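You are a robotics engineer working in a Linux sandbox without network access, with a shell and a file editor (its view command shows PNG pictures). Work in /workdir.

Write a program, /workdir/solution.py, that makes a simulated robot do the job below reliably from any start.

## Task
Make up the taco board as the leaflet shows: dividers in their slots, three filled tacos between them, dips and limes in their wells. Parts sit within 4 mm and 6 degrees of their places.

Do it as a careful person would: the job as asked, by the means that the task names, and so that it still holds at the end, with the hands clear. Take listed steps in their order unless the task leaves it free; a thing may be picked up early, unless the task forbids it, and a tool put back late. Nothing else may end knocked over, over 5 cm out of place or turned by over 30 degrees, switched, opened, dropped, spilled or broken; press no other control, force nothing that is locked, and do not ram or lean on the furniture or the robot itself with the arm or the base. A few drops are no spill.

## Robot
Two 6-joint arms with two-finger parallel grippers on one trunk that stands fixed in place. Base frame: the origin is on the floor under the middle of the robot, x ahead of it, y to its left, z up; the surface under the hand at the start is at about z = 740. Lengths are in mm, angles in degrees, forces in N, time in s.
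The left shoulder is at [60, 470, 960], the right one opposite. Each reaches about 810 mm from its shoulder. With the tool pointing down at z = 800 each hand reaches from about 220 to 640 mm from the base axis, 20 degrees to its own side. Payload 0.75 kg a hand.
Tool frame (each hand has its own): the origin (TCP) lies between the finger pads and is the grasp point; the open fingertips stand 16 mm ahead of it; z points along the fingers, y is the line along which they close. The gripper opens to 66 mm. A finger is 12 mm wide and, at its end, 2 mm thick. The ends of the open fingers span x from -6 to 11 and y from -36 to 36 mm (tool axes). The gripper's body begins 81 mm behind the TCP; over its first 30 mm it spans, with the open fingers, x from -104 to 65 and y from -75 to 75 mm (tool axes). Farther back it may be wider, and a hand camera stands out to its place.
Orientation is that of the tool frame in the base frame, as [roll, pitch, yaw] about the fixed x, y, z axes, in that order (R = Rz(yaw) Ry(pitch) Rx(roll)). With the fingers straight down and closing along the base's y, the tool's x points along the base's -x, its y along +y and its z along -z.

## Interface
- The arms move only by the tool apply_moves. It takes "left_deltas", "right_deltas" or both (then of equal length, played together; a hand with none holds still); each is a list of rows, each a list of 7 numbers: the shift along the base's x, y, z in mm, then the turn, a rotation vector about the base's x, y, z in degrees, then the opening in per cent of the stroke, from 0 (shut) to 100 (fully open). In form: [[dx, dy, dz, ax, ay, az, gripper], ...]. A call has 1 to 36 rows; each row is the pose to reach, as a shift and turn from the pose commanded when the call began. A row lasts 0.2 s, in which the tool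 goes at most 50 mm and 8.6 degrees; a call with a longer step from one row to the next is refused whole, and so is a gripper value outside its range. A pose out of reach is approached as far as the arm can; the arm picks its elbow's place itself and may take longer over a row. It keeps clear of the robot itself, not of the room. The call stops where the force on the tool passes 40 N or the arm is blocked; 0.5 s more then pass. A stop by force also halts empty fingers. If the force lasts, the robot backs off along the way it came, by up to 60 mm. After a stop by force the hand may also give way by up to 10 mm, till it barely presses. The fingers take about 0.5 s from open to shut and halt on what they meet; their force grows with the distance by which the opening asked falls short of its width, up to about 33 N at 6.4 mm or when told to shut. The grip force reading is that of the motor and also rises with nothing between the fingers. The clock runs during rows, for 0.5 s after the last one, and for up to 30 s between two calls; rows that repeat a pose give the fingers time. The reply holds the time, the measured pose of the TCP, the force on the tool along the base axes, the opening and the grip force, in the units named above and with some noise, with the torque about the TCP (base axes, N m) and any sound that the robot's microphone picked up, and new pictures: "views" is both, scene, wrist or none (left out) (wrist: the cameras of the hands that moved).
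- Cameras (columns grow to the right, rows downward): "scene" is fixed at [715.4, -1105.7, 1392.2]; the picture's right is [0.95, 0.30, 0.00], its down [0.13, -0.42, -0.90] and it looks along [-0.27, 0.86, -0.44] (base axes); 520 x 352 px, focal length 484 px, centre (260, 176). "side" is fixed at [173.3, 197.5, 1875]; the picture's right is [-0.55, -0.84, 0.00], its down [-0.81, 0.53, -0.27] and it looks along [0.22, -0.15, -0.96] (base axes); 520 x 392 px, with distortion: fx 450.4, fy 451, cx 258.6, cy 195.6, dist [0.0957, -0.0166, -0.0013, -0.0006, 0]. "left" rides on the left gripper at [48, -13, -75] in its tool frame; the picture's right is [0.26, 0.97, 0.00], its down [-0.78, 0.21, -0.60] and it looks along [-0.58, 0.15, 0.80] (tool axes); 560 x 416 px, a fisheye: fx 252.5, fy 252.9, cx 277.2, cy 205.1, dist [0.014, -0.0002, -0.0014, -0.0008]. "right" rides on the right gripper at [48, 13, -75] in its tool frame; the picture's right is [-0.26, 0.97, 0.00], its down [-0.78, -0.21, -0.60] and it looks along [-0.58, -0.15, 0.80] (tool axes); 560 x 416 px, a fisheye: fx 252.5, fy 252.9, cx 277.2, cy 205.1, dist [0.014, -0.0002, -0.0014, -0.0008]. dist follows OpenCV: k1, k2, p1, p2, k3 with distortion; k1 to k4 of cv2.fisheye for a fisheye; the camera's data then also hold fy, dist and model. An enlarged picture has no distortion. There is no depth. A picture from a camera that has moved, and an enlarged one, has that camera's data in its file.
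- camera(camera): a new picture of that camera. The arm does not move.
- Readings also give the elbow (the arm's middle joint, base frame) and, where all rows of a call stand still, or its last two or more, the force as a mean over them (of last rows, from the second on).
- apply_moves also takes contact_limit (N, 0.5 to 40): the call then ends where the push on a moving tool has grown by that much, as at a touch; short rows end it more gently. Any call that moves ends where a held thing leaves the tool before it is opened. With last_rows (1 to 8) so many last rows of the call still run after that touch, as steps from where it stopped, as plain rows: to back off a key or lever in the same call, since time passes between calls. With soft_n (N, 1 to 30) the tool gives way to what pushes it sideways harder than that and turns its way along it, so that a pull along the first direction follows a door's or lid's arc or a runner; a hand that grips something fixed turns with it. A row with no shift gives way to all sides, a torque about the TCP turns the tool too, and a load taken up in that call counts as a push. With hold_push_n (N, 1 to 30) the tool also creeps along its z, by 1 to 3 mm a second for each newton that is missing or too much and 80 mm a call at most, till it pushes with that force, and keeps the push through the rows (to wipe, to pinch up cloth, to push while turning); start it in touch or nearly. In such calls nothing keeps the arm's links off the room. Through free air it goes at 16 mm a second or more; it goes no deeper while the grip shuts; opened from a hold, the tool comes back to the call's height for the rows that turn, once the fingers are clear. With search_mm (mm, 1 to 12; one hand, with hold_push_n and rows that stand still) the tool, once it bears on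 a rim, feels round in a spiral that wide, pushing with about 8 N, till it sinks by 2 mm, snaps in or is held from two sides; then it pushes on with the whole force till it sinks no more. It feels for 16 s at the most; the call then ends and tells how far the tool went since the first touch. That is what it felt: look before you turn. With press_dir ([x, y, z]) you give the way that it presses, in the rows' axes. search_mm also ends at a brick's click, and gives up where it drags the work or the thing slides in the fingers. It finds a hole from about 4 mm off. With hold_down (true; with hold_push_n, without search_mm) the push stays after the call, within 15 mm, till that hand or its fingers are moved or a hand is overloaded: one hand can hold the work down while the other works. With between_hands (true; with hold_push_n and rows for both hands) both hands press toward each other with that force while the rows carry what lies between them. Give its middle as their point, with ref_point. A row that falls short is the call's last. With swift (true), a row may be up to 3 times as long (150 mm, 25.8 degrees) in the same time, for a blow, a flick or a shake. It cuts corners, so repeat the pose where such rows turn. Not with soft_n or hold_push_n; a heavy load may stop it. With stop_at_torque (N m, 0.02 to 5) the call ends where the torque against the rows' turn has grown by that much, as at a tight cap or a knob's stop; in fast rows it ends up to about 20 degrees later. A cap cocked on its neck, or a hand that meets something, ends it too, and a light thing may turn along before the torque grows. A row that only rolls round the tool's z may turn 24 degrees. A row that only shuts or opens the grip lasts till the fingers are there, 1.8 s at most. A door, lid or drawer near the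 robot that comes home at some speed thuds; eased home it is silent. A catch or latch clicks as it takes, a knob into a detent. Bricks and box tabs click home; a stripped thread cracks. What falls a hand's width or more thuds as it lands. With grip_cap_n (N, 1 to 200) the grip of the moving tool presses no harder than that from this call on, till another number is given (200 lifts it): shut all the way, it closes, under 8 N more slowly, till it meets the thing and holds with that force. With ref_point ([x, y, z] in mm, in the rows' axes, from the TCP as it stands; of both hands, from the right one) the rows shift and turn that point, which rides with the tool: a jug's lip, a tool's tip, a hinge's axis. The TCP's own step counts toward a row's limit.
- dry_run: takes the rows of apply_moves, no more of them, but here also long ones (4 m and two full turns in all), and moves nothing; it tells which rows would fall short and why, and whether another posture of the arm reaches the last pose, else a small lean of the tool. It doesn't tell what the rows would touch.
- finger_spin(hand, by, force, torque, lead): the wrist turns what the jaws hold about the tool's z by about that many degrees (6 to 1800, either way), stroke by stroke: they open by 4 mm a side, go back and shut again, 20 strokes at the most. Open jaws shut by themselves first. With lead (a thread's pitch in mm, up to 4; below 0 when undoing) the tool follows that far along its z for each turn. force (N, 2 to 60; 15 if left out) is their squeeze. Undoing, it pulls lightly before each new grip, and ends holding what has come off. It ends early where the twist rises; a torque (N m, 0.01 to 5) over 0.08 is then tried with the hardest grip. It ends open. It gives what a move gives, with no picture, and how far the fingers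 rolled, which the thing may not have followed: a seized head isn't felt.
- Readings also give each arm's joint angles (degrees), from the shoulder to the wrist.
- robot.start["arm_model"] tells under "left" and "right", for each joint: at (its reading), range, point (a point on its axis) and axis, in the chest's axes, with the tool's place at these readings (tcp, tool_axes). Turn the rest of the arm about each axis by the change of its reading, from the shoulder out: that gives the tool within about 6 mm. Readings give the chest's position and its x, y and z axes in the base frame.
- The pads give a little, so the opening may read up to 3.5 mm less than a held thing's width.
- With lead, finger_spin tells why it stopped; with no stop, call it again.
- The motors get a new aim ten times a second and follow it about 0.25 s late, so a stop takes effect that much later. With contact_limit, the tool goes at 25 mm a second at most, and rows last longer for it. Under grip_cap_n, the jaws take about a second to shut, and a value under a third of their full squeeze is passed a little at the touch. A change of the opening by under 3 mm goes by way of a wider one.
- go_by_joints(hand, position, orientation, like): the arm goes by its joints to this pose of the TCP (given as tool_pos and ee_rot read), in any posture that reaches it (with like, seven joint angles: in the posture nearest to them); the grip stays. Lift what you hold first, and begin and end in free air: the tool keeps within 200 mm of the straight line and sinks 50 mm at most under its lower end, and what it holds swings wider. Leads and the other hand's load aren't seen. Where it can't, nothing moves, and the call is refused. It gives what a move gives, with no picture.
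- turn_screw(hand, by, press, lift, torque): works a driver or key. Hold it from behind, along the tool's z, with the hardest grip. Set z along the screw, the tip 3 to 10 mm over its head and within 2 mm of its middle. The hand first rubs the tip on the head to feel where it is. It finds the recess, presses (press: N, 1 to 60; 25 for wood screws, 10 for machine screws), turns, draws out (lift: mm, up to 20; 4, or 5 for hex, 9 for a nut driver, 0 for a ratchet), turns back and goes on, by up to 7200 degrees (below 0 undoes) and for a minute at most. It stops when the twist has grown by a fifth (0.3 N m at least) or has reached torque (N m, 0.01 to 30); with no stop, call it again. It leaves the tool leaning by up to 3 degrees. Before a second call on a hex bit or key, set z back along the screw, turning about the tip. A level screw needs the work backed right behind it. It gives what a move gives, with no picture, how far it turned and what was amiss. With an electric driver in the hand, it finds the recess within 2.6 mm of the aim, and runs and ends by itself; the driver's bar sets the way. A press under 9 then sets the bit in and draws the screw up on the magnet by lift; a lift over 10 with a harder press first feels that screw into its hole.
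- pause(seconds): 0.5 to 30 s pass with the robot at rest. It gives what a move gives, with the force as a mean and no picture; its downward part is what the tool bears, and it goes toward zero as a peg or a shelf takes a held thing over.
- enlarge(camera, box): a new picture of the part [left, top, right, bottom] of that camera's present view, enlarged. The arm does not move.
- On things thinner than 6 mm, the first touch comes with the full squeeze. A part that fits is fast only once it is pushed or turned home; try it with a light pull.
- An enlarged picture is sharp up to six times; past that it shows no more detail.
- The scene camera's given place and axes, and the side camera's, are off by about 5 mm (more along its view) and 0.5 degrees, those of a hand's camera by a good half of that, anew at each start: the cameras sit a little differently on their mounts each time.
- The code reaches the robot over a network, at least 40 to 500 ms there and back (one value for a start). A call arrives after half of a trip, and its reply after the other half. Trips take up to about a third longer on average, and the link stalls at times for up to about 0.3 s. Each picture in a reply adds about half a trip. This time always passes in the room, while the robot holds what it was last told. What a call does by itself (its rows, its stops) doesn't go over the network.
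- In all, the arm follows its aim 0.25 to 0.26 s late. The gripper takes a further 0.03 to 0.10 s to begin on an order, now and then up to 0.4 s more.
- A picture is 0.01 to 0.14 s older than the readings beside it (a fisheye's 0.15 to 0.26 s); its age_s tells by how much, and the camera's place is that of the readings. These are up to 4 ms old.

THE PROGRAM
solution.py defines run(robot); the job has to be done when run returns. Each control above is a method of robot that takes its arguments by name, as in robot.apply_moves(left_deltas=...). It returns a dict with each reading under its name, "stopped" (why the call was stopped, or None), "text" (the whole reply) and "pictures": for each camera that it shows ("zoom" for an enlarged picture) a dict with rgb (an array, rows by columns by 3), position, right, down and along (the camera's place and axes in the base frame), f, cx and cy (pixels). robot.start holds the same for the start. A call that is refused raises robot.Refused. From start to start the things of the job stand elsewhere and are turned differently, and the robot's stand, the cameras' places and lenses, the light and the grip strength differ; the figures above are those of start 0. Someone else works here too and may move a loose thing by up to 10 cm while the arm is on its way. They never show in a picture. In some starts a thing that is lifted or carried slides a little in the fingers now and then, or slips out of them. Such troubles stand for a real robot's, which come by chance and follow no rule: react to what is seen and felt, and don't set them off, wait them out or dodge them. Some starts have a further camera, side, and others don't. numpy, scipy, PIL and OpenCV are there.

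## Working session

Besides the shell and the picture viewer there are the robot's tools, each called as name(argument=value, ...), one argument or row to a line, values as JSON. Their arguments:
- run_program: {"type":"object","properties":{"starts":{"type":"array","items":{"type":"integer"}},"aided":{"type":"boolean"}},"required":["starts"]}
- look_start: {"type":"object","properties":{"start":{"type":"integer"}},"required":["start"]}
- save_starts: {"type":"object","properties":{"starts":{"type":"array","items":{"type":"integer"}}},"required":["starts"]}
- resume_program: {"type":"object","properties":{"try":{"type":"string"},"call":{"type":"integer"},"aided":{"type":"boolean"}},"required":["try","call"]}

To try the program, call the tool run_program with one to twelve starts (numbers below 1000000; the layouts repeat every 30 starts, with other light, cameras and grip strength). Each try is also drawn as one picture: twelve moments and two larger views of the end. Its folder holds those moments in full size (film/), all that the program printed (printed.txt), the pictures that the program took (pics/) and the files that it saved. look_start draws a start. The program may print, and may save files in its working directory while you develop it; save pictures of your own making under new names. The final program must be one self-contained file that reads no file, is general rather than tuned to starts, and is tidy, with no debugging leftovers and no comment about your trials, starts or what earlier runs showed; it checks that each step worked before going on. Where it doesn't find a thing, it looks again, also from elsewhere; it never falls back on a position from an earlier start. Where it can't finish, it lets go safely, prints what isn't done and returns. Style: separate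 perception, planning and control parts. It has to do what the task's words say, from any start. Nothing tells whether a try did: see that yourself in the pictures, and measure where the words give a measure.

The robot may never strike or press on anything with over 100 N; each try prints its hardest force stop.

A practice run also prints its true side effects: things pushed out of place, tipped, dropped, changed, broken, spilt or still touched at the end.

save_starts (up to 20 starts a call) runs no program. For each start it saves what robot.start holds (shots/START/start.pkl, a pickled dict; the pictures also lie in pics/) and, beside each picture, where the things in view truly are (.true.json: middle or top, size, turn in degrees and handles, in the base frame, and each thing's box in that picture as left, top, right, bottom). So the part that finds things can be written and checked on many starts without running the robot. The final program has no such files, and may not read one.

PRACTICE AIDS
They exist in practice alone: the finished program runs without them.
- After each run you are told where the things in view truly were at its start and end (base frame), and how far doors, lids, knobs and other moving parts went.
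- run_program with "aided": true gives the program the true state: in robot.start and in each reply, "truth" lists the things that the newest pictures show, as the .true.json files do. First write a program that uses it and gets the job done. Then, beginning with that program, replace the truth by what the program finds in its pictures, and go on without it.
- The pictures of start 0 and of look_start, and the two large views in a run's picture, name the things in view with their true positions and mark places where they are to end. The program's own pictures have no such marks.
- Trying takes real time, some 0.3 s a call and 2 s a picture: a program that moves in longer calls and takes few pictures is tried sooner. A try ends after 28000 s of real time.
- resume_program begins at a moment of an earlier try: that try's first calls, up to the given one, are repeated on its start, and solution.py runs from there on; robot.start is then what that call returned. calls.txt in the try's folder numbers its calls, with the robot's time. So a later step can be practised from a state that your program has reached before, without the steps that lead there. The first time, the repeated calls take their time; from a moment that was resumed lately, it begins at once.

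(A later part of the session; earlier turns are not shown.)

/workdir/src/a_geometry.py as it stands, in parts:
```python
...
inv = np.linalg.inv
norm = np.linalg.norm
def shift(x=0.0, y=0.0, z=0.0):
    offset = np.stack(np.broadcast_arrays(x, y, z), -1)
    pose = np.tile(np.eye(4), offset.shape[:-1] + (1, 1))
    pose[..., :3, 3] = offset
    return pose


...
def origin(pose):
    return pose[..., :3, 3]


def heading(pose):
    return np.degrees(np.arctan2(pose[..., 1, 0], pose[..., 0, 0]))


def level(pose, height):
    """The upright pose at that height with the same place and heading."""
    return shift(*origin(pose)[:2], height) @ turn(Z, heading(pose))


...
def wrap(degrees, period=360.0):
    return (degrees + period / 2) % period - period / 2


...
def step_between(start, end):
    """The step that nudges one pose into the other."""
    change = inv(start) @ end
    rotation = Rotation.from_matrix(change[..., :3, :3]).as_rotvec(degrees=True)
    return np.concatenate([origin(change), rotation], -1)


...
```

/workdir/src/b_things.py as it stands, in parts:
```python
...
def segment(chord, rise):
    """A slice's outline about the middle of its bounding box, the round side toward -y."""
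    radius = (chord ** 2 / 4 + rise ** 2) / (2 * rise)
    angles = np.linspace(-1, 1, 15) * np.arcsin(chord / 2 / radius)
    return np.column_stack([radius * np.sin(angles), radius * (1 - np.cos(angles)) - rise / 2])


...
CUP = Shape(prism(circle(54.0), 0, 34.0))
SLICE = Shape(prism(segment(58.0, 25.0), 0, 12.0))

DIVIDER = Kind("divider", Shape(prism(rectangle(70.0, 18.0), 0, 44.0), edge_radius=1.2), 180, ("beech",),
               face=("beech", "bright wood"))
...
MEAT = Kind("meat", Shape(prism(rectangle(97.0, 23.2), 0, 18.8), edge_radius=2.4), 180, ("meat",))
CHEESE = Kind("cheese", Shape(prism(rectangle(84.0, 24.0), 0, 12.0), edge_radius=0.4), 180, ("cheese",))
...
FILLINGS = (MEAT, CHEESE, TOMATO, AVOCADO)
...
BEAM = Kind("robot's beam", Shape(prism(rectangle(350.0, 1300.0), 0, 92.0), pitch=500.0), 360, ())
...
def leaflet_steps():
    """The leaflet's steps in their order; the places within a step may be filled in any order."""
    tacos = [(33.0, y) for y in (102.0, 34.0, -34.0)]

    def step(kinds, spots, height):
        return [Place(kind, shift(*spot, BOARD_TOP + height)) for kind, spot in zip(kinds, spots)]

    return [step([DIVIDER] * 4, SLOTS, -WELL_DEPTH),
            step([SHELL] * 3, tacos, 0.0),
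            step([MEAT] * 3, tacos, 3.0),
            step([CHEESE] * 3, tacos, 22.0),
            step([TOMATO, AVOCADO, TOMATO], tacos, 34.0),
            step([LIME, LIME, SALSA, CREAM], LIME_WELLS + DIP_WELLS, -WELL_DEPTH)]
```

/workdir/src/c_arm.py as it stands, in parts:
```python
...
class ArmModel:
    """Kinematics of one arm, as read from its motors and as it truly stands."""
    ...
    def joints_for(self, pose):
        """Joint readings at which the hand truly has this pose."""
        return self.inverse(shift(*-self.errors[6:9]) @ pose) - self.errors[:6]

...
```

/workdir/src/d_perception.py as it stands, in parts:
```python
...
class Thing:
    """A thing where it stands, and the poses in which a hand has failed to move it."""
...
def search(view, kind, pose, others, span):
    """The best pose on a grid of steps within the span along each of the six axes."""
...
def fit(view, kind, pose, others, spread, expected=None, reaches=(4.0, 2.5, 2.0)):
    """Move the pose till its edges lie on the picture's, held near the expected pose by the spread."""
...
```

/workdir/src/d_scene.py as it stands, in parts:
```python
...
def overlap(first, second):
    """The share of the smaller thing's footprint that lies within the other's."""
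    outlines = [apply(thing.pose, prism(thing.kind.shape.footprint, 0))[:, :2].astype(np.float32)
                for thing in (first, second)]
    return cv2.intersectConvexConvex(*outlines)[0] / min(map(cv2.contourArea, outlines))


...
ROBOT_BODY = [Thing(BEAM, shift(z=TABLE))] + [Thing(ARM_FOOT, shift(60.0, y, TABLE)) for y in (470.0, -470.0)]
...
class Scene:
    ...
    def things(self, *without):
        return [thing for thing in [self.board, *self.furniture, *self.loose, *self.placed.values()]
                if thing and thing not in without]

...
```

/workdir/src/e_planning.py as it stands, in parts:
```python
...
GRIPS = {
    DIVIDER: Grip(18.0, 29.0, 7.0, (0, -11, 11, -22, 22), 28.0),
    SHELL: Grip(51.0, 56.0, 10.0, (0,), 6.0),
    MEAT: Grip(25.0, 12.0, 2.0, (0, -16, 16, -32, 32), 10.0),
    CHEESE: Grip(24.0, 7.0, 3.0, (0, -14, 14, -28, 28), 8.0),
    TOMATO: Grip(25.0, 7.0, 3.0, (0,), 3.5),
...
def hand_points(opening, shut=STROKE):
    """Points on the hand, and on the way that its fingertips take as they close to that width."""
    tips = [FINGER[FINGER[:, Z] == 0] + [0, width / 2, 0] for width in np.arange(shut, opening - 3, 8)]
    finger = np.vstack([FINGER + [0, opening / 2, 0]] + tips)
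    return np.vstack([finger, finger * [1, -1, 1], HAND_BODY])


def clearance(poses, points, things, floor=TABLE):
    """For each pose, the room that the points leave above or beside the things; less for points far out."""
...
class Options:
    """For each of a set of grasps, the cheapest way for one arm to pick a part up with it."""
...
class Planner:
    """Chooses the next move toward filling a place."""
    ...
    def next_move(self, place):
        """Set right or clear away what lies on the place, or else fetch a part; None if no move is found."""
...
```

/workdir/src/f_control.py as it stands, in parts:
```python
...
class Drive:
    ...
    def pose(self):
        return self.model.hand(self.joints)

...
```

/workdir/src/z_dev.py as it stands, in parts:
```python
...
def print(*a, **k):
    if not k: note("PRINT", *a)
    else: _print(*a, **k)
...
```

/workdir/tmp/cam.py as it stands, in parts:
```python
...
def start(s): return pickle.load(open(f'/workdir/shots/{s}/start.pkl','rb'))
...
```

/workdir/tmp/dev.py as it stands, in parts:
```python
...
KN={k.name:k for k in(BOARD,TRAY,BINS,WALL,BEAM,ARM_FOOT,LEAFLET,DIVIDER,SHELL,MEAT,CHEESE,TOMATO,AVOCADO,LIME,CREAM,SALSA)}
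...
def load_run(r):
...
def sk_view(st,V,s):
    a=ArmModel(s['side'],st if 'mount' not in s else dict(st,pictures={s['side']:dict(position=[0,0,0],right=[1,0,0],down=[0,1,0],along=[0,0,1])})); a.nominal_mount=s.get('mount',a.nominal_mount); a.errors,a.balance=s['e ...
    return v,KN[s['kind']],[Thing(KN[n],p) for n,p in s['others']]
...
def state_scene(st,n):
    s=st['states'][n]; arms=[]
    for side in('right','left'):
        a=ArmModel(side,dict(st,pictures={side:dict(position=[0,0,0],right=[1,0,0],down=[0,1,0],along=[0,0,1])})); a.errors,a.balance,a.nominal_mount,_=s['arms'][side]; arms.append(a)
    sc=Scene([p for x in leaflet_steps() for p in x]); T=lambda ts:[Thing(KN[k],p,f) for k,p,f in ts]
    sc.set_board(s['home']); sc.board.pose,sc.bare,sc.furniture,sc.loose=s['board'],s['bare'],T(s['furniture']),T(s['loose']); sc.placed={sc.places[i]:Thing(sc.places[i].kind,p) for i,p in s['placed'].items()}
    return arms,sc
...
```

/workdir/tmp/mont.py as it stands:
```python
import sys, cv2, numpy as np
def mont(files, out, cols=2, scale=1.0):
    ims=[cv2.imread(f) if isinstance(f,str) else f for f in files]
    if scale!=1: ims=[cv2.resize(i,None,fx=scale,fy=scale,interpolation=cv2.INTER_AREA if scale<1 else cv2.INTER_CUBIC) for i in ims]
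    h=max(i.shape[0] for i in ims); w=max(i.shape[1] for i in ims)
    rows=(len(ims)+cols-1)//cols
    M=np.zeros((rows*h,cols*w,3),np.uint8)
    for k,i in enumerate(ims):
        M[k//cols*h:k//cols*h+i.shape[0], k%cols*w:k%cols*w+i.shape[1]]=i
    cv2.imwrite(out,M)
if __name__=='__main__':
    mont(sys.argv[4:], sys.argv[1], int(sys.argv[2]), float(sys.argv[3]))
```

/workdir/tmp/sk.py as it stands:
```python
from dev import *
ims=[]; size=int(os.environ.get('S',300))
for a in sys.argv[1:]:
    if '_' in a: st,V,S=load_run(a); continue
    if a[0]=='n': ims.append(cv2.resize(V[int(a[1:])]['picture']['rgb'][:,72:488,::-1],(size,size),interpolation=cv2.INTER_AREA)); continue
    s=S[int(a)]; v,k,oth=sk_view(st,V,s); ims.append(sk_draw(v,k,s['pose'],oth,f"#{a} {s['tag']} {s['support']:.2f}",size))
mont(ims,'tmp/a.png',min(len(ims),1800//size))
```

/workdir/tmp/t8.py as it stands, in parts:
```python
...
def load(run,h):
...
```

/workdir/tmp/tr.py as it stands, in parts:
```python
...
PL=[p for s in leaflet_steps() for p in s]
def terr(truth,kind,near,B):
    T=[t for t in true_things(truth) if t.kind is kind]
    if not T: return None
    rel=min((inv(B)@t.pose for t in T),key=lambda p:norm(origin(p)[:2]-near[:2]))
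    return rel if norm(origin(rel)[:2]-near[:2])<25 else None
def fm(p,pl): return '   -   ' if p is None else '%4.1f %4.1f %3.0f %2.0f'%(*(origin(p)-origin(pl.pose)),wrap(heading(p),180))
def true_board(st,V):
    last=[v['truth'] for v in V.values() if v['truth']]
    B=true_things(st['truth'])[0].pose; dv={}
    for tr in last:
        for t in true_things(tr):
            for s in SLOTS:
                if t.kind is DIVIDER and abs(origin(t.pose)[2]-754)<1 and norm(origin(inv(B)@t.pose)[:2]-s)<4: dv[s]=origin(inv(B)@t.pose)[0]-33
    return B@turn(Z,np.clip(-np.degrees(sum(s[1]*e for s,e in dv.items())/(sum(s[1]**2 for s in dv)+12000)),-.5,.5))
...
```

View /workdir/tmp/a.png

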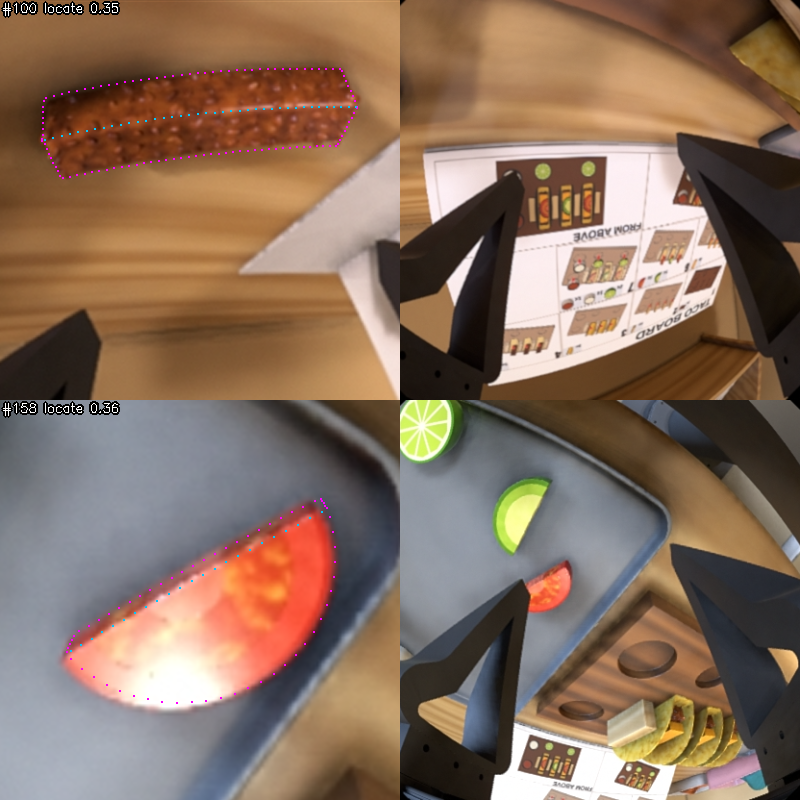

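```bash
cd /workdir && export OMP_NUM_THREADS=1; cat > tmp/far.py <<'E'
from dev import *
LAY=pickle.load(open('tmp/layouts.pkl','rb')); st=pickle.load(open('shots/0/start.pkl','rb')); arms=[ArmModel(s,st) for s in('left','right')]
am=st['arm_model']['left']; print([j['range'] for j in (am['joints'] if 'joints' in am else [])])
for n in range(30):
    T=[Thing(KN[k],p) for k,p in LAY[n]]; o=[]
    for t in T:
        if t.kind in GRIPS:
            oth=[x for x in T if x is not t and x.kind is not BEAM]+ROBOT_BODY
            c=min(Options(a,t,oth).costs.min() for a in arms)
            if c>6:
                s=''
                for a in arms:
                    d=origin(t.pose)-a.shoulder
                    if norm(d[:2])<760: s+=f" {a.side[0]}{norm(d[:2]):.0f}/{wrap(heading(t.pose)-np.degrees(np.arctan2(d[1],d[0])),180):.0f}"
                o.append(f"{t.kind.name[:4]}{origin(t.pose)[:2].round().astype(int).tolist()}{s} c{c:.0f}")
    if o: print(n,' ; '.join(o))
E
python3 tmp/far.py
```

```text
[]
0 toma[612, 68] l683/-58 cinf
1 toma[236, 267] l269/-23 r758/31 c17 ; toma[196, -260] l743/-26 r250/17 cinf
2 meat[732, -242] r710/81 cinf
3 toma[242, 192] l332/-20 r687/28 c7
4 meat[658, 62] l724/-55 cinf
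5 meat[758, -281] r723/61 cinf
7 toma[271, -430] r215/12 c17 ; toma[279, -158] l665/44 r381/-82 c7 ; meat[625, -245] r608/87 cinf
9 avoc[313, -286] r313/62 c19
10 avoc[233, 94] l414/-21 r590/21 c11
12 toma[241, -374] r204/70 cinf ; meat[610, 25] l707/-59 r740/40 cinf
13 toma[240, -233] l726/4 r298/55 c11
16 meat[728, -314] r686/-58 cinf
18 meat[651, -214] r644/83 cinf
19 meat[717, -179] r719/-90 cinf
20 avoc[249, -30] l535/-28 r479/16 c7
21 meat[696, -181] r699/48 cinf
23 chee[721, -184] r720/-48 cinf
24 meat[745, -230] r726/-81 cinf
26 chee[662, -124] r694/70 cinf
27 chee[199, -168] l653/-12 r333/25 cinf
28 meat[602, -3] l719/-48 r715/50 cinf ; chee[653, -184] r658/82 cinf
29 avoc[236, -336] r221/64 cinf ; chee[691, -156] r705/-44 cinf
```

```bash
cd /workdir && export OMP_NUM_THREADS=1; python3 -c "
import pickle
st=pickle.load(open('shots/0/start.pkl','rb')); am=st['arm_model']['left']
print(am.keys())
for k,v in am.items():
    print(k, str(v)[:700])
"; cat tmp/x_dry2.py | head -30; grep -h -A8 "\] move .* drag [0-9]" runs/01[3-8]*/log.txt | grep -c "move"
```

```text
dict_keys(['at', 'range', 'point', 'axis', 'slides', 'tcp', 'tool_axes'])
at [45.34, 26.28, 0.0, 72.25, 0.05, 82.2, 45.17]
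range [[-175.0, 175.0], [-104.0, 70.0], [0.0, 0.0], [2.0, 178.0], [-175.0, 175.0], [-105.0, 126.0], [-175.0, 175.0]]
point [[60.0, 470.0, -48.0], [60.0, 470.0, 0.0], [60.0, 470.0, 0.0], [190.9, 337.5, 242.6], [329.9, 196.9, 213.0], [399.5, 126.5, 198.1], [398.5, 127.4, 93.4]]
axis [[0.0, 0.0, -1.0], [0.7112, 0.7029, 0.0], [0.0, 0.0, 0.0], [0.7112, 0.7029, 0.0], [-0.6952, 0.7034, 0.1483], [0.7112, 0.703, -0.0008], [0.0095, -0.0085, 0.9999]]
slides [False, False, False, False, False, False, False]
tcp [397.6, 128.2, -1.6]
tool_axes [[-1.0, 0.002, 0.0087], [0.0021, 1.0, 0.0084], [-0.0087, 0.0085, -0.9999]]

import pickle, re
def run(robot):
    rng=np.random.default_rng(0); out=[]
    arms={s:ArmModel(s,robot.start) for s in ('right','left')}
    D={s:Drive(robot,a) for s,a in arms.items()}
    for s,a in arms.items(): D[s].follow(swing(a,[D[s].pose,shift(330,470*a.sign,960)],45.))
    for d in D.values(): d.set_fingers(20.0); d.set_fingers(20.0)
    while len(out)<150:
        s='right' if rng.random()<.6 else 'left'; a=arms[s]; d=D[s]
        R=turn(Z,rng.uniform(-180,180))@turn(X,rng.uniform(-20,20))@turn(Y,-rng.uniform(-50,55))
        xs=np.arange(290,150,-4.)+rng.uniform(0,4)
        P=shift(xs,a.sign*rng.uniform(60,320),rng.uniform(735,775))@R
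        if a.slack(P[5:27]).min()<1 or a.slack(P[0])<1: continue
        c=clearance(P,HAND_BODY,ROBOT_BODY[:1])
        if c[0]<20 or c[12]<0: continue
        P=np.concatenate([[shift(40,0,80)@P[0]],P]); T=P@inv(TOOL_TO_HAND); st=d._tool(d.order); op=rng.choice([10.,70.,100.])
        rows=np.column_stack([origin(T)-origin(st),Rotation.from_matrix(T[:,:3,:3]@st[:3,:3].T).as_rotvec(degrees=True),np.full(len(T),op)])
        try: r=robot.dry_run(**{s+'_deltas':rows.tolist()}); t=r['text']
        except robot.Refused as e: t='REFUSED '+str(e)
        out.append((s,P,op,t))
        if len(out)%50==0: pickle.dump(out,open('dry.pkl','wb'))
36
```

```bash
cd /workdir && for d in runs/01[3-9]*; do awk -v r=${d:6:2}${d: -2} '/\] move /{if(m!="")print m; m=""; if($0~/ drag [0-9]/){m=$0; sub(/\[[^\]]*\] move/,r,m); sub(/ \[[^\[]*\]$/,"",m); t=0}} m!="" && /touch/{x=$0; sub(/.*touch/,"",x); sub(/way.*/,"",x); m=m " T" x; t=1} m!="" && /dragged/{m=m " z" $NF} m!="" && t && /locate/{x=$0; sub(/.*locate [a-z ]*/,"",x); split(x,a," "); m=m " L" $(NF-2); t=0}' $d/log.txt; done | sed -e 's/  */ /g; s/\[ /[/g' | cut -c1-150 | uniq | head -40
```

```text
1334 meat right drag 1.52 8.0 [604.2 -139.6 744. ] [582.6 -127.1 744. ] [30. 0. -24.]
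1334 meat right drag 1.48 8.0 [598.2 -137.4 743.5] [576.5 -124.9 743.5] [30. 0. -24.] z2.8]
1334 meat right drag 1.82 8.0 [578.8 -127.5 743.1] [591.3 -105.9 743.1] [30. 0. -24.] z2.7]
1334 meat right drag 1.53 8.0 [593.4 -108.1 742.8] [580.9 -129.8 742.8] [30. 0. -24.] z3.3]
1334 meat right drag 1.72 8.0 [580.8 -128.8 742.7] [580.8 -103.8 742.7] [30. 0. -24.] z3.2]
1334 meat right drag 1.87 8.0 [583.9 -109.9 742.5] [605.6 -122.4 742.5] [30. 0. -24.] z2.9]
1334 meat right drag 1.52 8.0 [601.3 -117.6 742.7] [579.6 -130.1 742.7] [30. 0. -24.] z3.4]
1334 meat right drag 1.68 8.0 [579.6 -129.8 742.6] [579.6 -104.8 742.6] [30. 0. -24.] z2.8]
1334 meat right drag 1.66 8.0 [582.6 -108.7 742.7] [595.1 -130.4 742.7] [30. 0. -24.] z3.4]
1334 meat right drag 1.85 8.0 [591.2 -129. 742.6] [591.2 -104. 742.6] [30. 0. -24.] z3.2]
1334 meat right drag 1.53 8.0 [593.5 -109. 742.7] [581. -130.6 742.7] [30. 0. -24.] z3.2]
1334 meat right drag 1.8 8.0 [578.1 -128.2 742.7] [590.6 -106.6 742.7] [30. 0. -24.] z3.3]
1334 meat right drag 1.51 8.0 [591.4 -108.5 742.7] [578.9 -130.2 742.7] [30. 0. -24.] z3.3]
1334 meat right drag 1.8 8.0 [577.9 -128.7 742.7] [590.4 -107.1 742.7] [30. 0. -24.] z]
1334 meat right drag 1.51 8.0 [592.3 -109.9 742.6] [579.8 -131.5 742.6] [30. 0. -24.] z3.3]
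1334 meat right drag 1.8 8.0 [578.7 -129.8 742.7] [591.2 -108.2 742.7] [30. 0. -24.] z]
1334 meat right drag 1.65 8.0 [590.9 -112.3 742.8] [578.4 -133.9 742.8] [30. 0. -24.] z3.4]
1334 meat right drag 1.76 8.0 [577.1 -132.4 742.7] [589.6 -110.7 742.7] [30. 0. -24.] z]
1334 meat right drag 1.77 8.0 [592. -113.3 742.6] [579.5 -134.9 742.6] [30. 0. -24.] z3.5]
1349 meat right drag 8.66 8.0 [717.7 -180.6 740. ] [690.2 -228.2 740. ] [-90. 0. -41.] z1.5]
1634 meat left drag 18.37 8.0 [663.6 66.3 740. ] [653.6 83.6 740. ] [-105. 0. -46.] T [2. -1.9 5.6] z5.18 z5.47 L0.48
1634 meat left drag 16.09 8.0 [666.4 67.6 740. ] [646.4 67.6 740. ] [-105. 0. -46.] T [2.1 -2.1 5.8] z5.47 z-1.53 L0.31
1634 meat left drag 15.76 8.0 [665.6 68.3 740. ] [645.6 68.3 740. ] [-105. 0. -46.] T [1.7 -1.3 5.7] z5.37 z-2.04 L0.32
1634 meat left drag 17.07 8.0 [669. 66.3 740. ] [699. 118.2 740. ] [-135. 0. -46.] T [2.1 0. 5.6] z5.33 z-4.09 L0.17
1649 meat right drag 7.59 8.0 [718.3 -179.5 740. ] [683.3 -240.1 740. ] [-90. 0. -41.] T [0.6 -0.2 1.5] z1.13 z1.49 L0.31
1657 cheese right drag 18.11 8.0 [199.8 -174.7 740. ] [199.8 -314.7 740. ] [-90. 0. 16.]
1657 cheese right drag 20.04 8.0 [199.4 -169.5 740. ] [199.4 -309.5 740. ] [-120. 0. 32.] T [-1.9 -1.4 -0.6] z-0.97 z-0.25 L0.63
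1690 tomato slice left drag 7.16 8.0 [613.2 68.8 740. ] [613.2 198.8 740. ] [45. 0. -30.] T [-0.5 -1. 1.8] z-1.5 z-1.49 L0.36
1691 tomato slice right drag 17.49 8.0 [188.3 -255.2 740. ] [198.3 -237.9 740. ] [105. 0. 32.] T [-1.6 -0.7 0.1] z-1.07 z-3.32 L0.57
1937 tomato slice right drag 0.69 8.0 [278.9 -157.9 744. ] [268.9 -175.2 744. ] [-105. 0. 0.] T [-0.2 -0.1 -0.3] z-4.34 z-7.76 L0.03
1937 tomato slice right drag 0.71 8.0 [270.9 -430.5 740. ] [280.9 -447.8 740. ] [165. 0. 8.] T [-1.1 -0.1 -0. ] z-0.93 z-2.18 L0.58
1939 avocado slice right drag 0.64 8.0 [313. -286.2 740. ] [293. -286.2 740. ] [-60. -0. 8.] T [-0.5 -0.2 0.5] z-0.51 z-0.1 L0.38
1957 cheese right drag 6.23 8.0 [199.5 -170.4 740. ] [199.5 9.6 740. ] [-105. 0. 32.] T [-0.9 0.2 -0.2] z-1.34 z-1.83 L0.61
1957 cheese left drag 4.3 8.0 [199.6 7. 740. ] [201.8 36.9 740. ] [-105. 0. 24.] T [0.4 -0.8 1. ] z0.49 z0.53 L0.57
1957 cheese left drag 1.55 8.0 [202. 35.9 740. ] [262. 35.9 740. ] [-90. 0. 16.] T [1.5 -2.2 1.2] z0.94 z0.67 L0.75
1990 tomato slice left drag 3.91 8.0 [613.4 68.1 740. ] [613.4 198.1 740. ] [45. 0. -30.] T [1.7 -0.4 2.1] z-1.02 z-0.83 L0.52awk: fatal: cannot open file `runs/014_start91/log.txt' for reading: No such file or directory
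awk: fatal: cannot open file `runs/015_start91/log.txt' for reading: No such file or directory
awk: fatal: cannot open file `runs/017_start91/log.txt' for reading: No such file or directory
awk: fatal: cannot open file `runs/018_start57/log.txt' for reading: No such file or directory
```

```bash
cd /workdir && export OMP_NUM_THREADS=1 && sed -n '/^def state_scene/,$p' tmp/dev.py && cat > tmp/q5.py <<'E'
from dev import *
for r,ns in (('019_start34',(148,215)),('019_start49',(181,))):
    st,V,S=load_run(r)
    for n in ns:
        arms,sc=state_scene(st,n); P=Planner(arms,sc); pl=[p for p in sc.places if p not in sc.placed and p.kind is MEAT][0]; m=P.next_move(pl); H=m.part.pose@m.grasp
        print(r,n,m.manner,m.arm.joints_for(H),m.arm.errors[:9]); pts=hand_points(m.opening)
        for t in sc.things():
            c=[clearance(H[None],p[None],[t],0)[0] for p in pts] if clearance(H[None],pts,[t],0)[0]<8 else None
            if c: print('   ',t.kind.name,round(min(c),1),pts[np.argmin(c)])
E
python3 tmp/q5.py;  awk -F'[][ ]' '$2>=215 && $2<=224' runs/019_start34/log.txt | grep -v found | sed -e 's/  */ /g; s/\[ /[/g' | cut -c1-140; grep -A12 "move meat right drag" runs/016_start49/log.txt | sed -e 's/  */ /g; s/\[ /[/g' | cut -c1-140
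```

```text
def state_scene(st,n):
    s=st['states'][n]; arms=[]
    for side in('right','left'):
        a=ArmModel(side,dict(st,pictures={side:dict(position=[0,0,0],right=[1,0,0],down=[0,1,0],along=[0,0,1])})); a.errors,a.balance,a.nominal_mount,_=s['arms'][side]; arms.append(a)
    sc=Scene([p for x in leaflet_steps() for p in x]); T=lambda ts:[Thing(KN[k],p,f) for k,p,f in ts]
    sc.set_board(s['home']); sc.board.pose,sc.bare,sc.furniture,sc.loose=s['board'],s['bare'],T(s['furniture']),T(s['loose']); sc.placed={sc.places[i]:Thing(sc.places[i].kind,p) for i,p in s['placed'].items()}
    return arms,sc
def save_state(j): pass
019_start34 148 carry [-29.27  77.41  32.41 -16.2   34.73  35.98] [ 0.42  0.03  0.    1.71  0.34  0.62 -0.65 -5.97  0.92]
    board -2.9 [-16.8 -38.6  30. ]
    meat 3.9 [-7.44 23.84  4.  ]
    divider 3.0 [-52. -24.  86.]
    shell 1.0 [-52. -24.  86.]
019_start34 215 carry [-23.69  80.28  31.34 -48.41  38.68  57.09] [ 0.42  0.03  0.    1.71  0.34  0.62 -0.65 -5.97  0.92]
    board 0.0 [-14.28 -40.16  23.  ]
    meat 7.1 [-7.44 28.34  4.  ]
    divider 5.3 [-22. -57.  90.]
    shell -2.6 [-52. -24.  86.]
[215 754s] move meat left carry 27.07 56.0 [664.4 65.2 740. ] [508.8 101.8 764.6] [-145. -8. -46.] [30.7 -0.7 13.4]
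[216 766s] #132 tray tray [2.8 -2.9 0.1 -0. -0. 0.3] 0.53 0.55 0.3
[216 766s] #133 locate meat [-1.3 -1. -0.1 -0. 0. -1.2] 0.35 0.86 1.0
[218 770s] #134 locate meat [-0.3 -1.2 -0.2 0. -0. 0.8] 0.51 0.82 0.85
[219 773s] at grasp [-0.5 -0.1 0.8] [-0.3 0. -0. ]
[220 776s] gripped 26.9 [0.6 0.1 -1. ]
[221 784s] carried [0.3 0.3 -0.5] 24.5
[221 784s] #135 held-slid meat [-3.2 0.7 -4.4 -0. -6.6 -1.2] 0.52 0.33 0.57
[223 787s] opened 34.4 [-1.9 0.7 -4.3]
[224 792s] #136 locate meat [0.1 0.5 0.2 0. 0. -0.3] 0.47 0.73 1.0
[224 792s] move meat left carry-final 2.33 39.0 [510.1 100.9 764.6] [542.5 180.5 767.5] [180. 0. -8.] [-0.3 0. 10.4]
[136 564s] move meat right drag 7.59 8.0 [718.3 -179.5 740. ] [683.3 -240.1 740. ] [-90. 0. -41.] [-0. -4.5 22.7]
[137 570s] #87 locate meat [-0.8 0.2 -1.2 0. -0. 1.2] 0.34 0.95 1.0
[140 580s] touch [0.6 -0.2 1.5] way [-35.1 -59.8 0. ]
[141 582s] dragged [34.9 59.6 -0. ] 1.13
[142 587s] dragged [-2.6 2.7 0. ] 1.49
[142 587s] opened 7.3 [0. 0. 0.]
[143 592s] #88 locate meat [3.9 1.5 -1.1 -0. 0. -0.7] 0.31 0.89 1.0
[143 592s] move meat right relay 7.98 56.0 [680.3 -237.3 740. ] [352.6 128.1 764.4] [-145. 0. -36.] [-1. -0.7 11.9]
[144 598s] #89 locate meat [-0. -0.4 -0.8 -0. -0. -1.7] 0.4 0.8 1.0
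[145 602s] #90 locate meat [-0.1 0.4 -0.9 0. -0. -1. ] 0.3 0.67 0.99
[146 605s] at grasp [-1.1 -1. 1.3] [0.1 -0.1 0.1]
[147 609s] gripped 25.1 [-0.1 -0.3 0.7]
[149 621s] carried [-0.8 1.2 1.4] 24.4Traceback (most recent call last):
  File "/workdir/tmp/q5.py", line 5, in <module>
    arms,sc=state_scene(st,n); P=Planner(arms,sc); pl=[p for p in sc.places if p not in sc.placed and p.kind is MEAT][0]; m=P.next_move(pl); H=m.part.pose@m.grasp
            ~~~~~~~~~~~^^^^^^
  File "/workdir/tmp/dev.py", line 81, in state_scene
    s=st['states'][n]; arms=[]
      ~~~~~~~~~~~~^^^
KeyError: 181
```

```bash
cd /workdir && export OMP_NUM_THREADS=1 && cat tmp/ed.py && python3 - <<'E'
import sys; sys.path.insert(0,'tmp')
from ed import *
import re
p='src/b_things.py'; s=open(p).read()
s=s.replace("segment(58.0, 25.0), 0, 12.0","segment(59.4, 25.5), 0, 12.2").replace("tacos, 3.0)","tacos, 2.9)").replace("tacos, 22.0)","tacos, 22.7)").replace("tacos, 34.0)","tacos, 34.7)")
open(p,'w').write(s)
E
cat > tmp/s4.py <<'E'
from tr import *
C=[]
for d in sorted(glob.glob('runs/019*')+glob.glob('runs/016*')):
    st,V,S=load_run(d[5:]); B=true_board(st,V); mini={q:st[q] for q in st if q.endswith(('pos','rot'))}|{'pictures':{a:{b:c for b,c in p.items() if b!='rgb'} for a,p in st['pictures'].items()}}
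    for k,s in S.items():
        if s['tag']=='locate' and KN[s['kind']] in FILLINGS[1:] and origin(s['pose'])[2]>780:
            bs=[S[j] for j in (k-1,k-2) if S[j]['tag']=='board' and S[j]['n']==s['n']]
            if bs: C.append((s,{s['n']:V[s['n']]},mini,bs[0]['pose'],B,d[6:8]+d[-2:]))
pickle.dump(C,open('tmp/sl3.pkl','wb')); print(len(C))
E
python3 tmp/s4.py; cat > tmp/s5.py <<'E'
from tr import *
R={}
for s,V,st,b,B,r in pickle.load(open('tmp/sl3.pkl','rb')):
    v,K,oth=sk_view(st,V,s); top=Thing(K,shift(z=.7)@s['pose']); far=norm(v.eye-top.middle)>190
    for t in oth:
        if t.kind in (MEAT,CHEESE) and overlap(t,top)>.3:
            pl=min((p for p in PL if p.kind is t.kind),key=lambda p:norm(origin(b@p.pose)-origin(t.pose)))
            tr=terr(v.truth,t.kind,origin(pl.pose),B)
            if tr is None: continue
            o=[x for x in oth if x is not t]+[top]; p0=level(t.pose,origin(b@pl.pose)[2])
            m=fit(v,t.kind,search(v,t.kind,p0,o,[5,4,0,0,0,3]),o,[3,3,.4,.1,.1,2],p0,(3.5,2.5,2.0))
            e=step_between(tr,inv(b)@m.pose); e=np.r_[origin(inv(b)@m.pose)[:2]-origin(tr)[:2],wrap(heading(inv(b)@m.pose)-heading(tr),180)]; e0=origin(inv(b)@p0)[:2]-origin(tr)[:2]
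            R.setdefault((t.kind.name,'under '+K.name[-6:],bool(far)),[]).append([*e,*e0,m.support,m.colour,m.share])
for k,E in sorted(R.items()):
    E=np.array(E); print(k,len(E),'mean',E.mean(0),'sd',E.std(0)[:5],'max',abs(E).max(0)[:5],'min',E.min(0)[5:])
E
python3 tmp/s5.py
```

```text
def sub(p,a,b,new):
    p='/workdir/src/'+p; s=open(p).read(); i=s.index(a); j=s.index(b,i+1) if b else len(s); open(p,'w').write(s[:i]+new+s[j:])
def rep(p,a,b):
    p='/workdir/src/'+p; s=open(p).read(); assert s.count(a)==1,(a,s.count(a)); open(p,'w').write(s.replace(a,b))
219
('cheese', 'under  slice', False) 53 mean [ 0.12 -0.06 -0.12  0.7  -0.09  0.53  0.03  0.69] sd [0.63 0.66 0.51 1.29 0.9 ] max [2.11 2.34 1.69 7.   3.48] min [ 0.33 -0.27  0.51]
('cheese', 'under  slice', True) 55 mean [-0.04 -0.36  0.    0.95 -0.33  0.48 -0.05  0.71] sd [0.5  1.01 1.07 1.82 1.02] max [1.32 3.88 5.08 7.   2.29] min [ 0.3  -0.39  0.25]
('meat', 'under  slice', False) 53 mean [ 0.12 -0.28 -0.14  0.06  0.13  0.51  0.27  0.34] sd [0.77 0.98 0.69 0.89 1.  ] max [3.23 3.56 2.13 2.69 4.05] min [0. 0. 0.]
('meat', 'under  slice', True) 55 mean [ 0.48 -0.16  0.02  0.21 -0.11  0.47  0.27  0.43] sd [0.78 1.05 1.09 0.8  1.07] max [2.91 3.09 2.93 1.9  4.05] min [0.29 0.   0.1 ]
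('meat', 'under cheese', False) 57 mean [ 0.36  0.33 -0.2  -0.19  0.4   0.49  0.26  0.41] sd [0.58 0.79 0.77 0.87 1.01] max [2.48 2.18 1.93 1.71 4.05] min [ 0.31 -0.    0.14]
('meat', 'under cheese', True) 42 mean [0.5  0.21 0.2  0.14 0.   0.47 0.24 0.42] sd [0.74 1.41 1.1  0.81 1.07] max [2.32 4.41 3.29 1.9  2.87] min [0.29 0.02 0.23]
```

```bash
cd /workdir && export OMP_NUM_THREADS=1 && cat > tmp/lg.sh <<'E'
#!/bin/bash
awk -F'[][ ]' -v a=$2 -v b=$3 '$2>=a && $2<=b' runs/$1/log.txt | grep -v "${X:-found}" | sed -e 's/  */ /g; s/\[ /[/g; s/^\[\([0-9]*\) [0-9]*s\]/\1/; s/-0\. /0 /g; s/0\. /0 /g' | cut -c1-${W:-130}
E
chmod +x tmp/lg.sh; tmp/lg.sh 019_start57 352 404 | grep "board board\|move\|RESULT\|seat\|down"; X='settle\|slid' tmp/lg.sh 019_start90 31 42;  X='settle\|slid' tmp/lg.sh 019_start90 43 76 | grep "down\|move\|RESULT"
```

```text
352 #239 board board [0.1 0.1 0.9 -0.1 0 0.2] 0.3 0.28 0.14
360 move salsa dip right carry-final 0.84 66.0 [668.1 -231.1 740 ] [469.1 22.7 754. ] [15. 0 -24.] [2.8 0.7 19.6]
367 #244 board board [0.1 -0.2 0.6 0 0 0.2] 0.29 0.25 0.14
375 move salsa dip right carry-final 0.86 66.0 [670.4 -231.3 740 ] [468.3 22.4 754. ] [15. 0 -24.] [2.8 0.7 19.6]
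382 #249 board board [0.4 0.6 1.4 -0.1 0 0 ] 0.34 0.21 0.15
383 #251 board board [0.1 1. 1.1 -0.1 0 0.3] 0.37 0.11 0.14
386 down [1.1 0.4 -0.6] [-0.2 -0.3 0.2]
388 #252 board board [0.7 0.4 0.7 -0.1 0 -0.2] 0.43 0.08 0.31
388 seat 0.57 [37. 24.2 14.5 18.9 28.9 21.1 17.9]
388 RESULT salsa dip [0.2 0.9 0.4 0 ]
388 move cream dip right carry-final 1.82 66.0 [670.9 -122.9 740 ] [351. 31.1 754.9] [30 0 -36.] [3.6 2.1 20.8]
394 #257 board board [1.6 1. -0.4 -0.1 0 -0.4] 0.41 0.18 0.22
395 #259 board board [0.6 1. -0.2 0 0 -0.1] 0.4 0.2 0.28
396 down [1.1 1.2 2.7] [-0.3 -0.4 -0.2]
398 #260 board board [1.1 0.5 -0.1 -0.1 -0.1 0 ] 0.49 0.13 0.38
398 seat 0.45 [23.7 30.5 27.7 25.3 31.7 20.4 25.3]
398 RESULT cream dip [0 5.2 -0.3 0 ]
399 move cream dip left carry-final 0.25 66.0 [352.1 36.2 753.7] [351.7 31. 754.1] [-135. 0 -8.] [-0.7 -0.7 18.4]
400 RESULT cream dip [2.2 -1.9 -0.3 0 ]
403 #263 board board [-1.5 1.3 -0.1 0 0 0 ] 0.67 0.17 0.2
403 #265 board board [-0.6 0.4 0.2 0 0 -0.1] 0.6 0.05 0.35
403 #267 board board [-0.6 0.5 0.2 0 0 0 ] 0.6 0.05 0.35
403 #269 board board [0.2 0.5 -0.5 0 0 -0.1] 0.7 0.18 0.35
403 #271 board board [0.2 0.6 -0.5 0 0 -0.1] 0.68 0.18 0.35
403 #273 board board [0.2 0.6 -0.5 0 0 -0.1] 0.69 0.18 0.35
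403 #275 board board [0.2 0.6 -0.5 0 0 -0.1] 0.69 0.18 0.35
403 #277 board board [-0.6 0.4 0.3 0 0 0 ] 0.6 0.05 0.34
403 #279 board board [0.2 0.6 -0.5 0 0 -0.1] 0.7 0.18 0.35
403 #281 board board [-0.6 0.4 0.2 0 0 0 ] 0.6 0.05 0.35
403 #283 board board [-0.6 0.4 0.2 0 0 0 ] 0.6 0.05 0.34
403 #285 board board [0.2 0.6 -0.5 0 0 -0.1] 0.69 0.18 0.35
403 #287 board board [0.2 0.6 -0.5 0 0 -0.1] 0.7 0.18 0.34
403 #289 board board [-0.6 0.4 0.2 0 0 0 ] 0.62 0.05 0.34
403 #291 board board [-0.6 0.5 0.2 0 0 0 ] 0.62 0.05 0.34
31 at grasp [-0.9 -0.1 0 ] [-0.1 0.2 0.1]
32 gripped 17.0 [-1.1 0 -0.4]
33 carried [-0.7 -0.4 0.5] 17.0
33 #3 held divider [-0.2 0.1 0 0.1 0.2 0 ] 0.58 0.25 0.6
33 #4 board board [-1.3 0.4 -0.3 0 0 -0.1] 0.61 0.59 0.21
34 #5 held divider [-0.1 -0.1 0 0 0.1 -0.2] 0.62 0.23 0.6
34 #6 board board [-1.2 0.5 -0.5 0 0.1 -0.2] 0.63 0.56 0.18
34 above [0.1 -0.7 0.7] [0.2 0.1 0.2] drop 0.0
35 down [-1.4 -0.9 3.4] [0.2 0.2 0.1]
36 #8 board board [-1. 0.6 -0.3 0 0 -0.2] 0.62 0.35 0.2
37 above [0.4 0.6 0.8] [0.1 0 0 ] drop 0.0
38 down [-1.2 -0.8 3.7] [-0.1 0 0 ]
39 #9 held divider [-1.9 0.2 -0.1 0.1 -0.4 1.7] 0.56 0.26 0.63
39 #10 board board [-1.3 0.5 -0.1 0 0 -0.2] 0.6 0.28 0.18
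40 above [0.3 0.5 0.2] [-0.1 0 0 ] drop 0.0
41 down [0.8 -1. 3.7] [0 -0.2 0.1]
42 #11 held divider [-0.4 0.1 0.1 0.1 0.1 0.4] 0.6 0.28 0.66
42 #12 board board [-1.4 0.3 -0.3 0 0 -0.2] 0.62 0.26 0.2
45 down [1.2 1.3 4.3] [-0.1 -0.4 0.4]
48 down [0.9 0.1 3.9] [-0.1 -0.3 0.2]
51 down [0.7 0.2 4.2] [-0.1 0 0.3]
54 down [0.6 -0.4 4.2] [-0.2 -0.5 0.3]
59 down [0.9 0.5 4.1] [-0.3 -0.3 0.5]
63 PRINT Looking again: the divider does not go down into its place.
63 move divider left carry-final 0.28 32.0 [354.7 459.5 744. ] [483.9 235.1 753.7] [0 0 0.] [0 0 22.]
71 down [0.5 -0.6 0.4] [0 -0.1 0 ]
73 RESULT divider [0.7 -0.1 0.1 -0.3]
73 move divider left carry-final 0.31 32.0 [354.4 519.6 744. ] [485.3 167.4 753.5] [0 0 0.] [0 0 22.]
```

```bash
cd /workdir && export OMP_NUM_THREADS=1 && grep "REVIEW" runs/019_start57/log.txt | tail -2; S=380 python3 tmp/sk.py 019_start57 261 262 292 239 && cat > tmp/s6.py <<'E'
from tr import *
st,V,S=load_run('019_start90'); B=true_board(st,V)
for n in sorted(V):
    if 33<=n<=72:
        t=terr(V[n]['truth'],DIVIDER,np.array([33,136]),B)
        h=[s for s in S.values() if s['n']==n and 'held' in s['tag']]; b=[s for s in S.values() if s['n']==n and s['tag']=='board']
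        if t is not None and h and b: print(n,fm(t,PL[0]),'est',fm(inv(b[0]['pose'])@h[0]['pose'],PL[0]))
E
python3 tmp/s6.py; grep -h " down " runs/019*/log.txt | sed -e 's/  */ /g; s/\[ /[/g; s/ \]/]/g; s/\]//g' | awk '{printf "%.0f\n",$6}' | sort -n | uniq -c | tr '\n' ';'
```

```text
[403 1544s]   REVIEW salsa dip [-0.2 -1.4  0.4  0. ]
[403 1544s]   REVIEW cream dip [ 1.9 -0.6 -0.3  0. ]
33  0.3 -0.6  24  1 est  0.1 -0.5  25  0
34  0.3 -0.6  14  1 est  0.0 -0.6  15  0
36  1.3 -0.6  11  0 est  4.1 -0.7  17  0
39  0.3 -0.6   8  1 est -1.9  0.0  12  2
42  2.3 -0.6   9 -1 est  0.4 -0.3  14  0
46  2.3 -1.6   9 -1 est  0.1 -0.7  13  0
49  4.3 -1.6  11 -1 est  1.5 -0.7  16  0
52  1.3 -0.6   9 -1 est -0.9  0.2  13  0
55  4.4  0.4   9 -1 est  1.7  0.5  14  0
69  0.3 -0.6  24  0 est -0.0  0.0  25  0
70  0.4  0.4  13  0 est -0.1  0.1  14 -0
      3 -2;      7 -1;     14 -0;     15 0;      9 1;      8 2;      8 3;      9 4;      1 5;      1 6;      2 9;      1 10;
```

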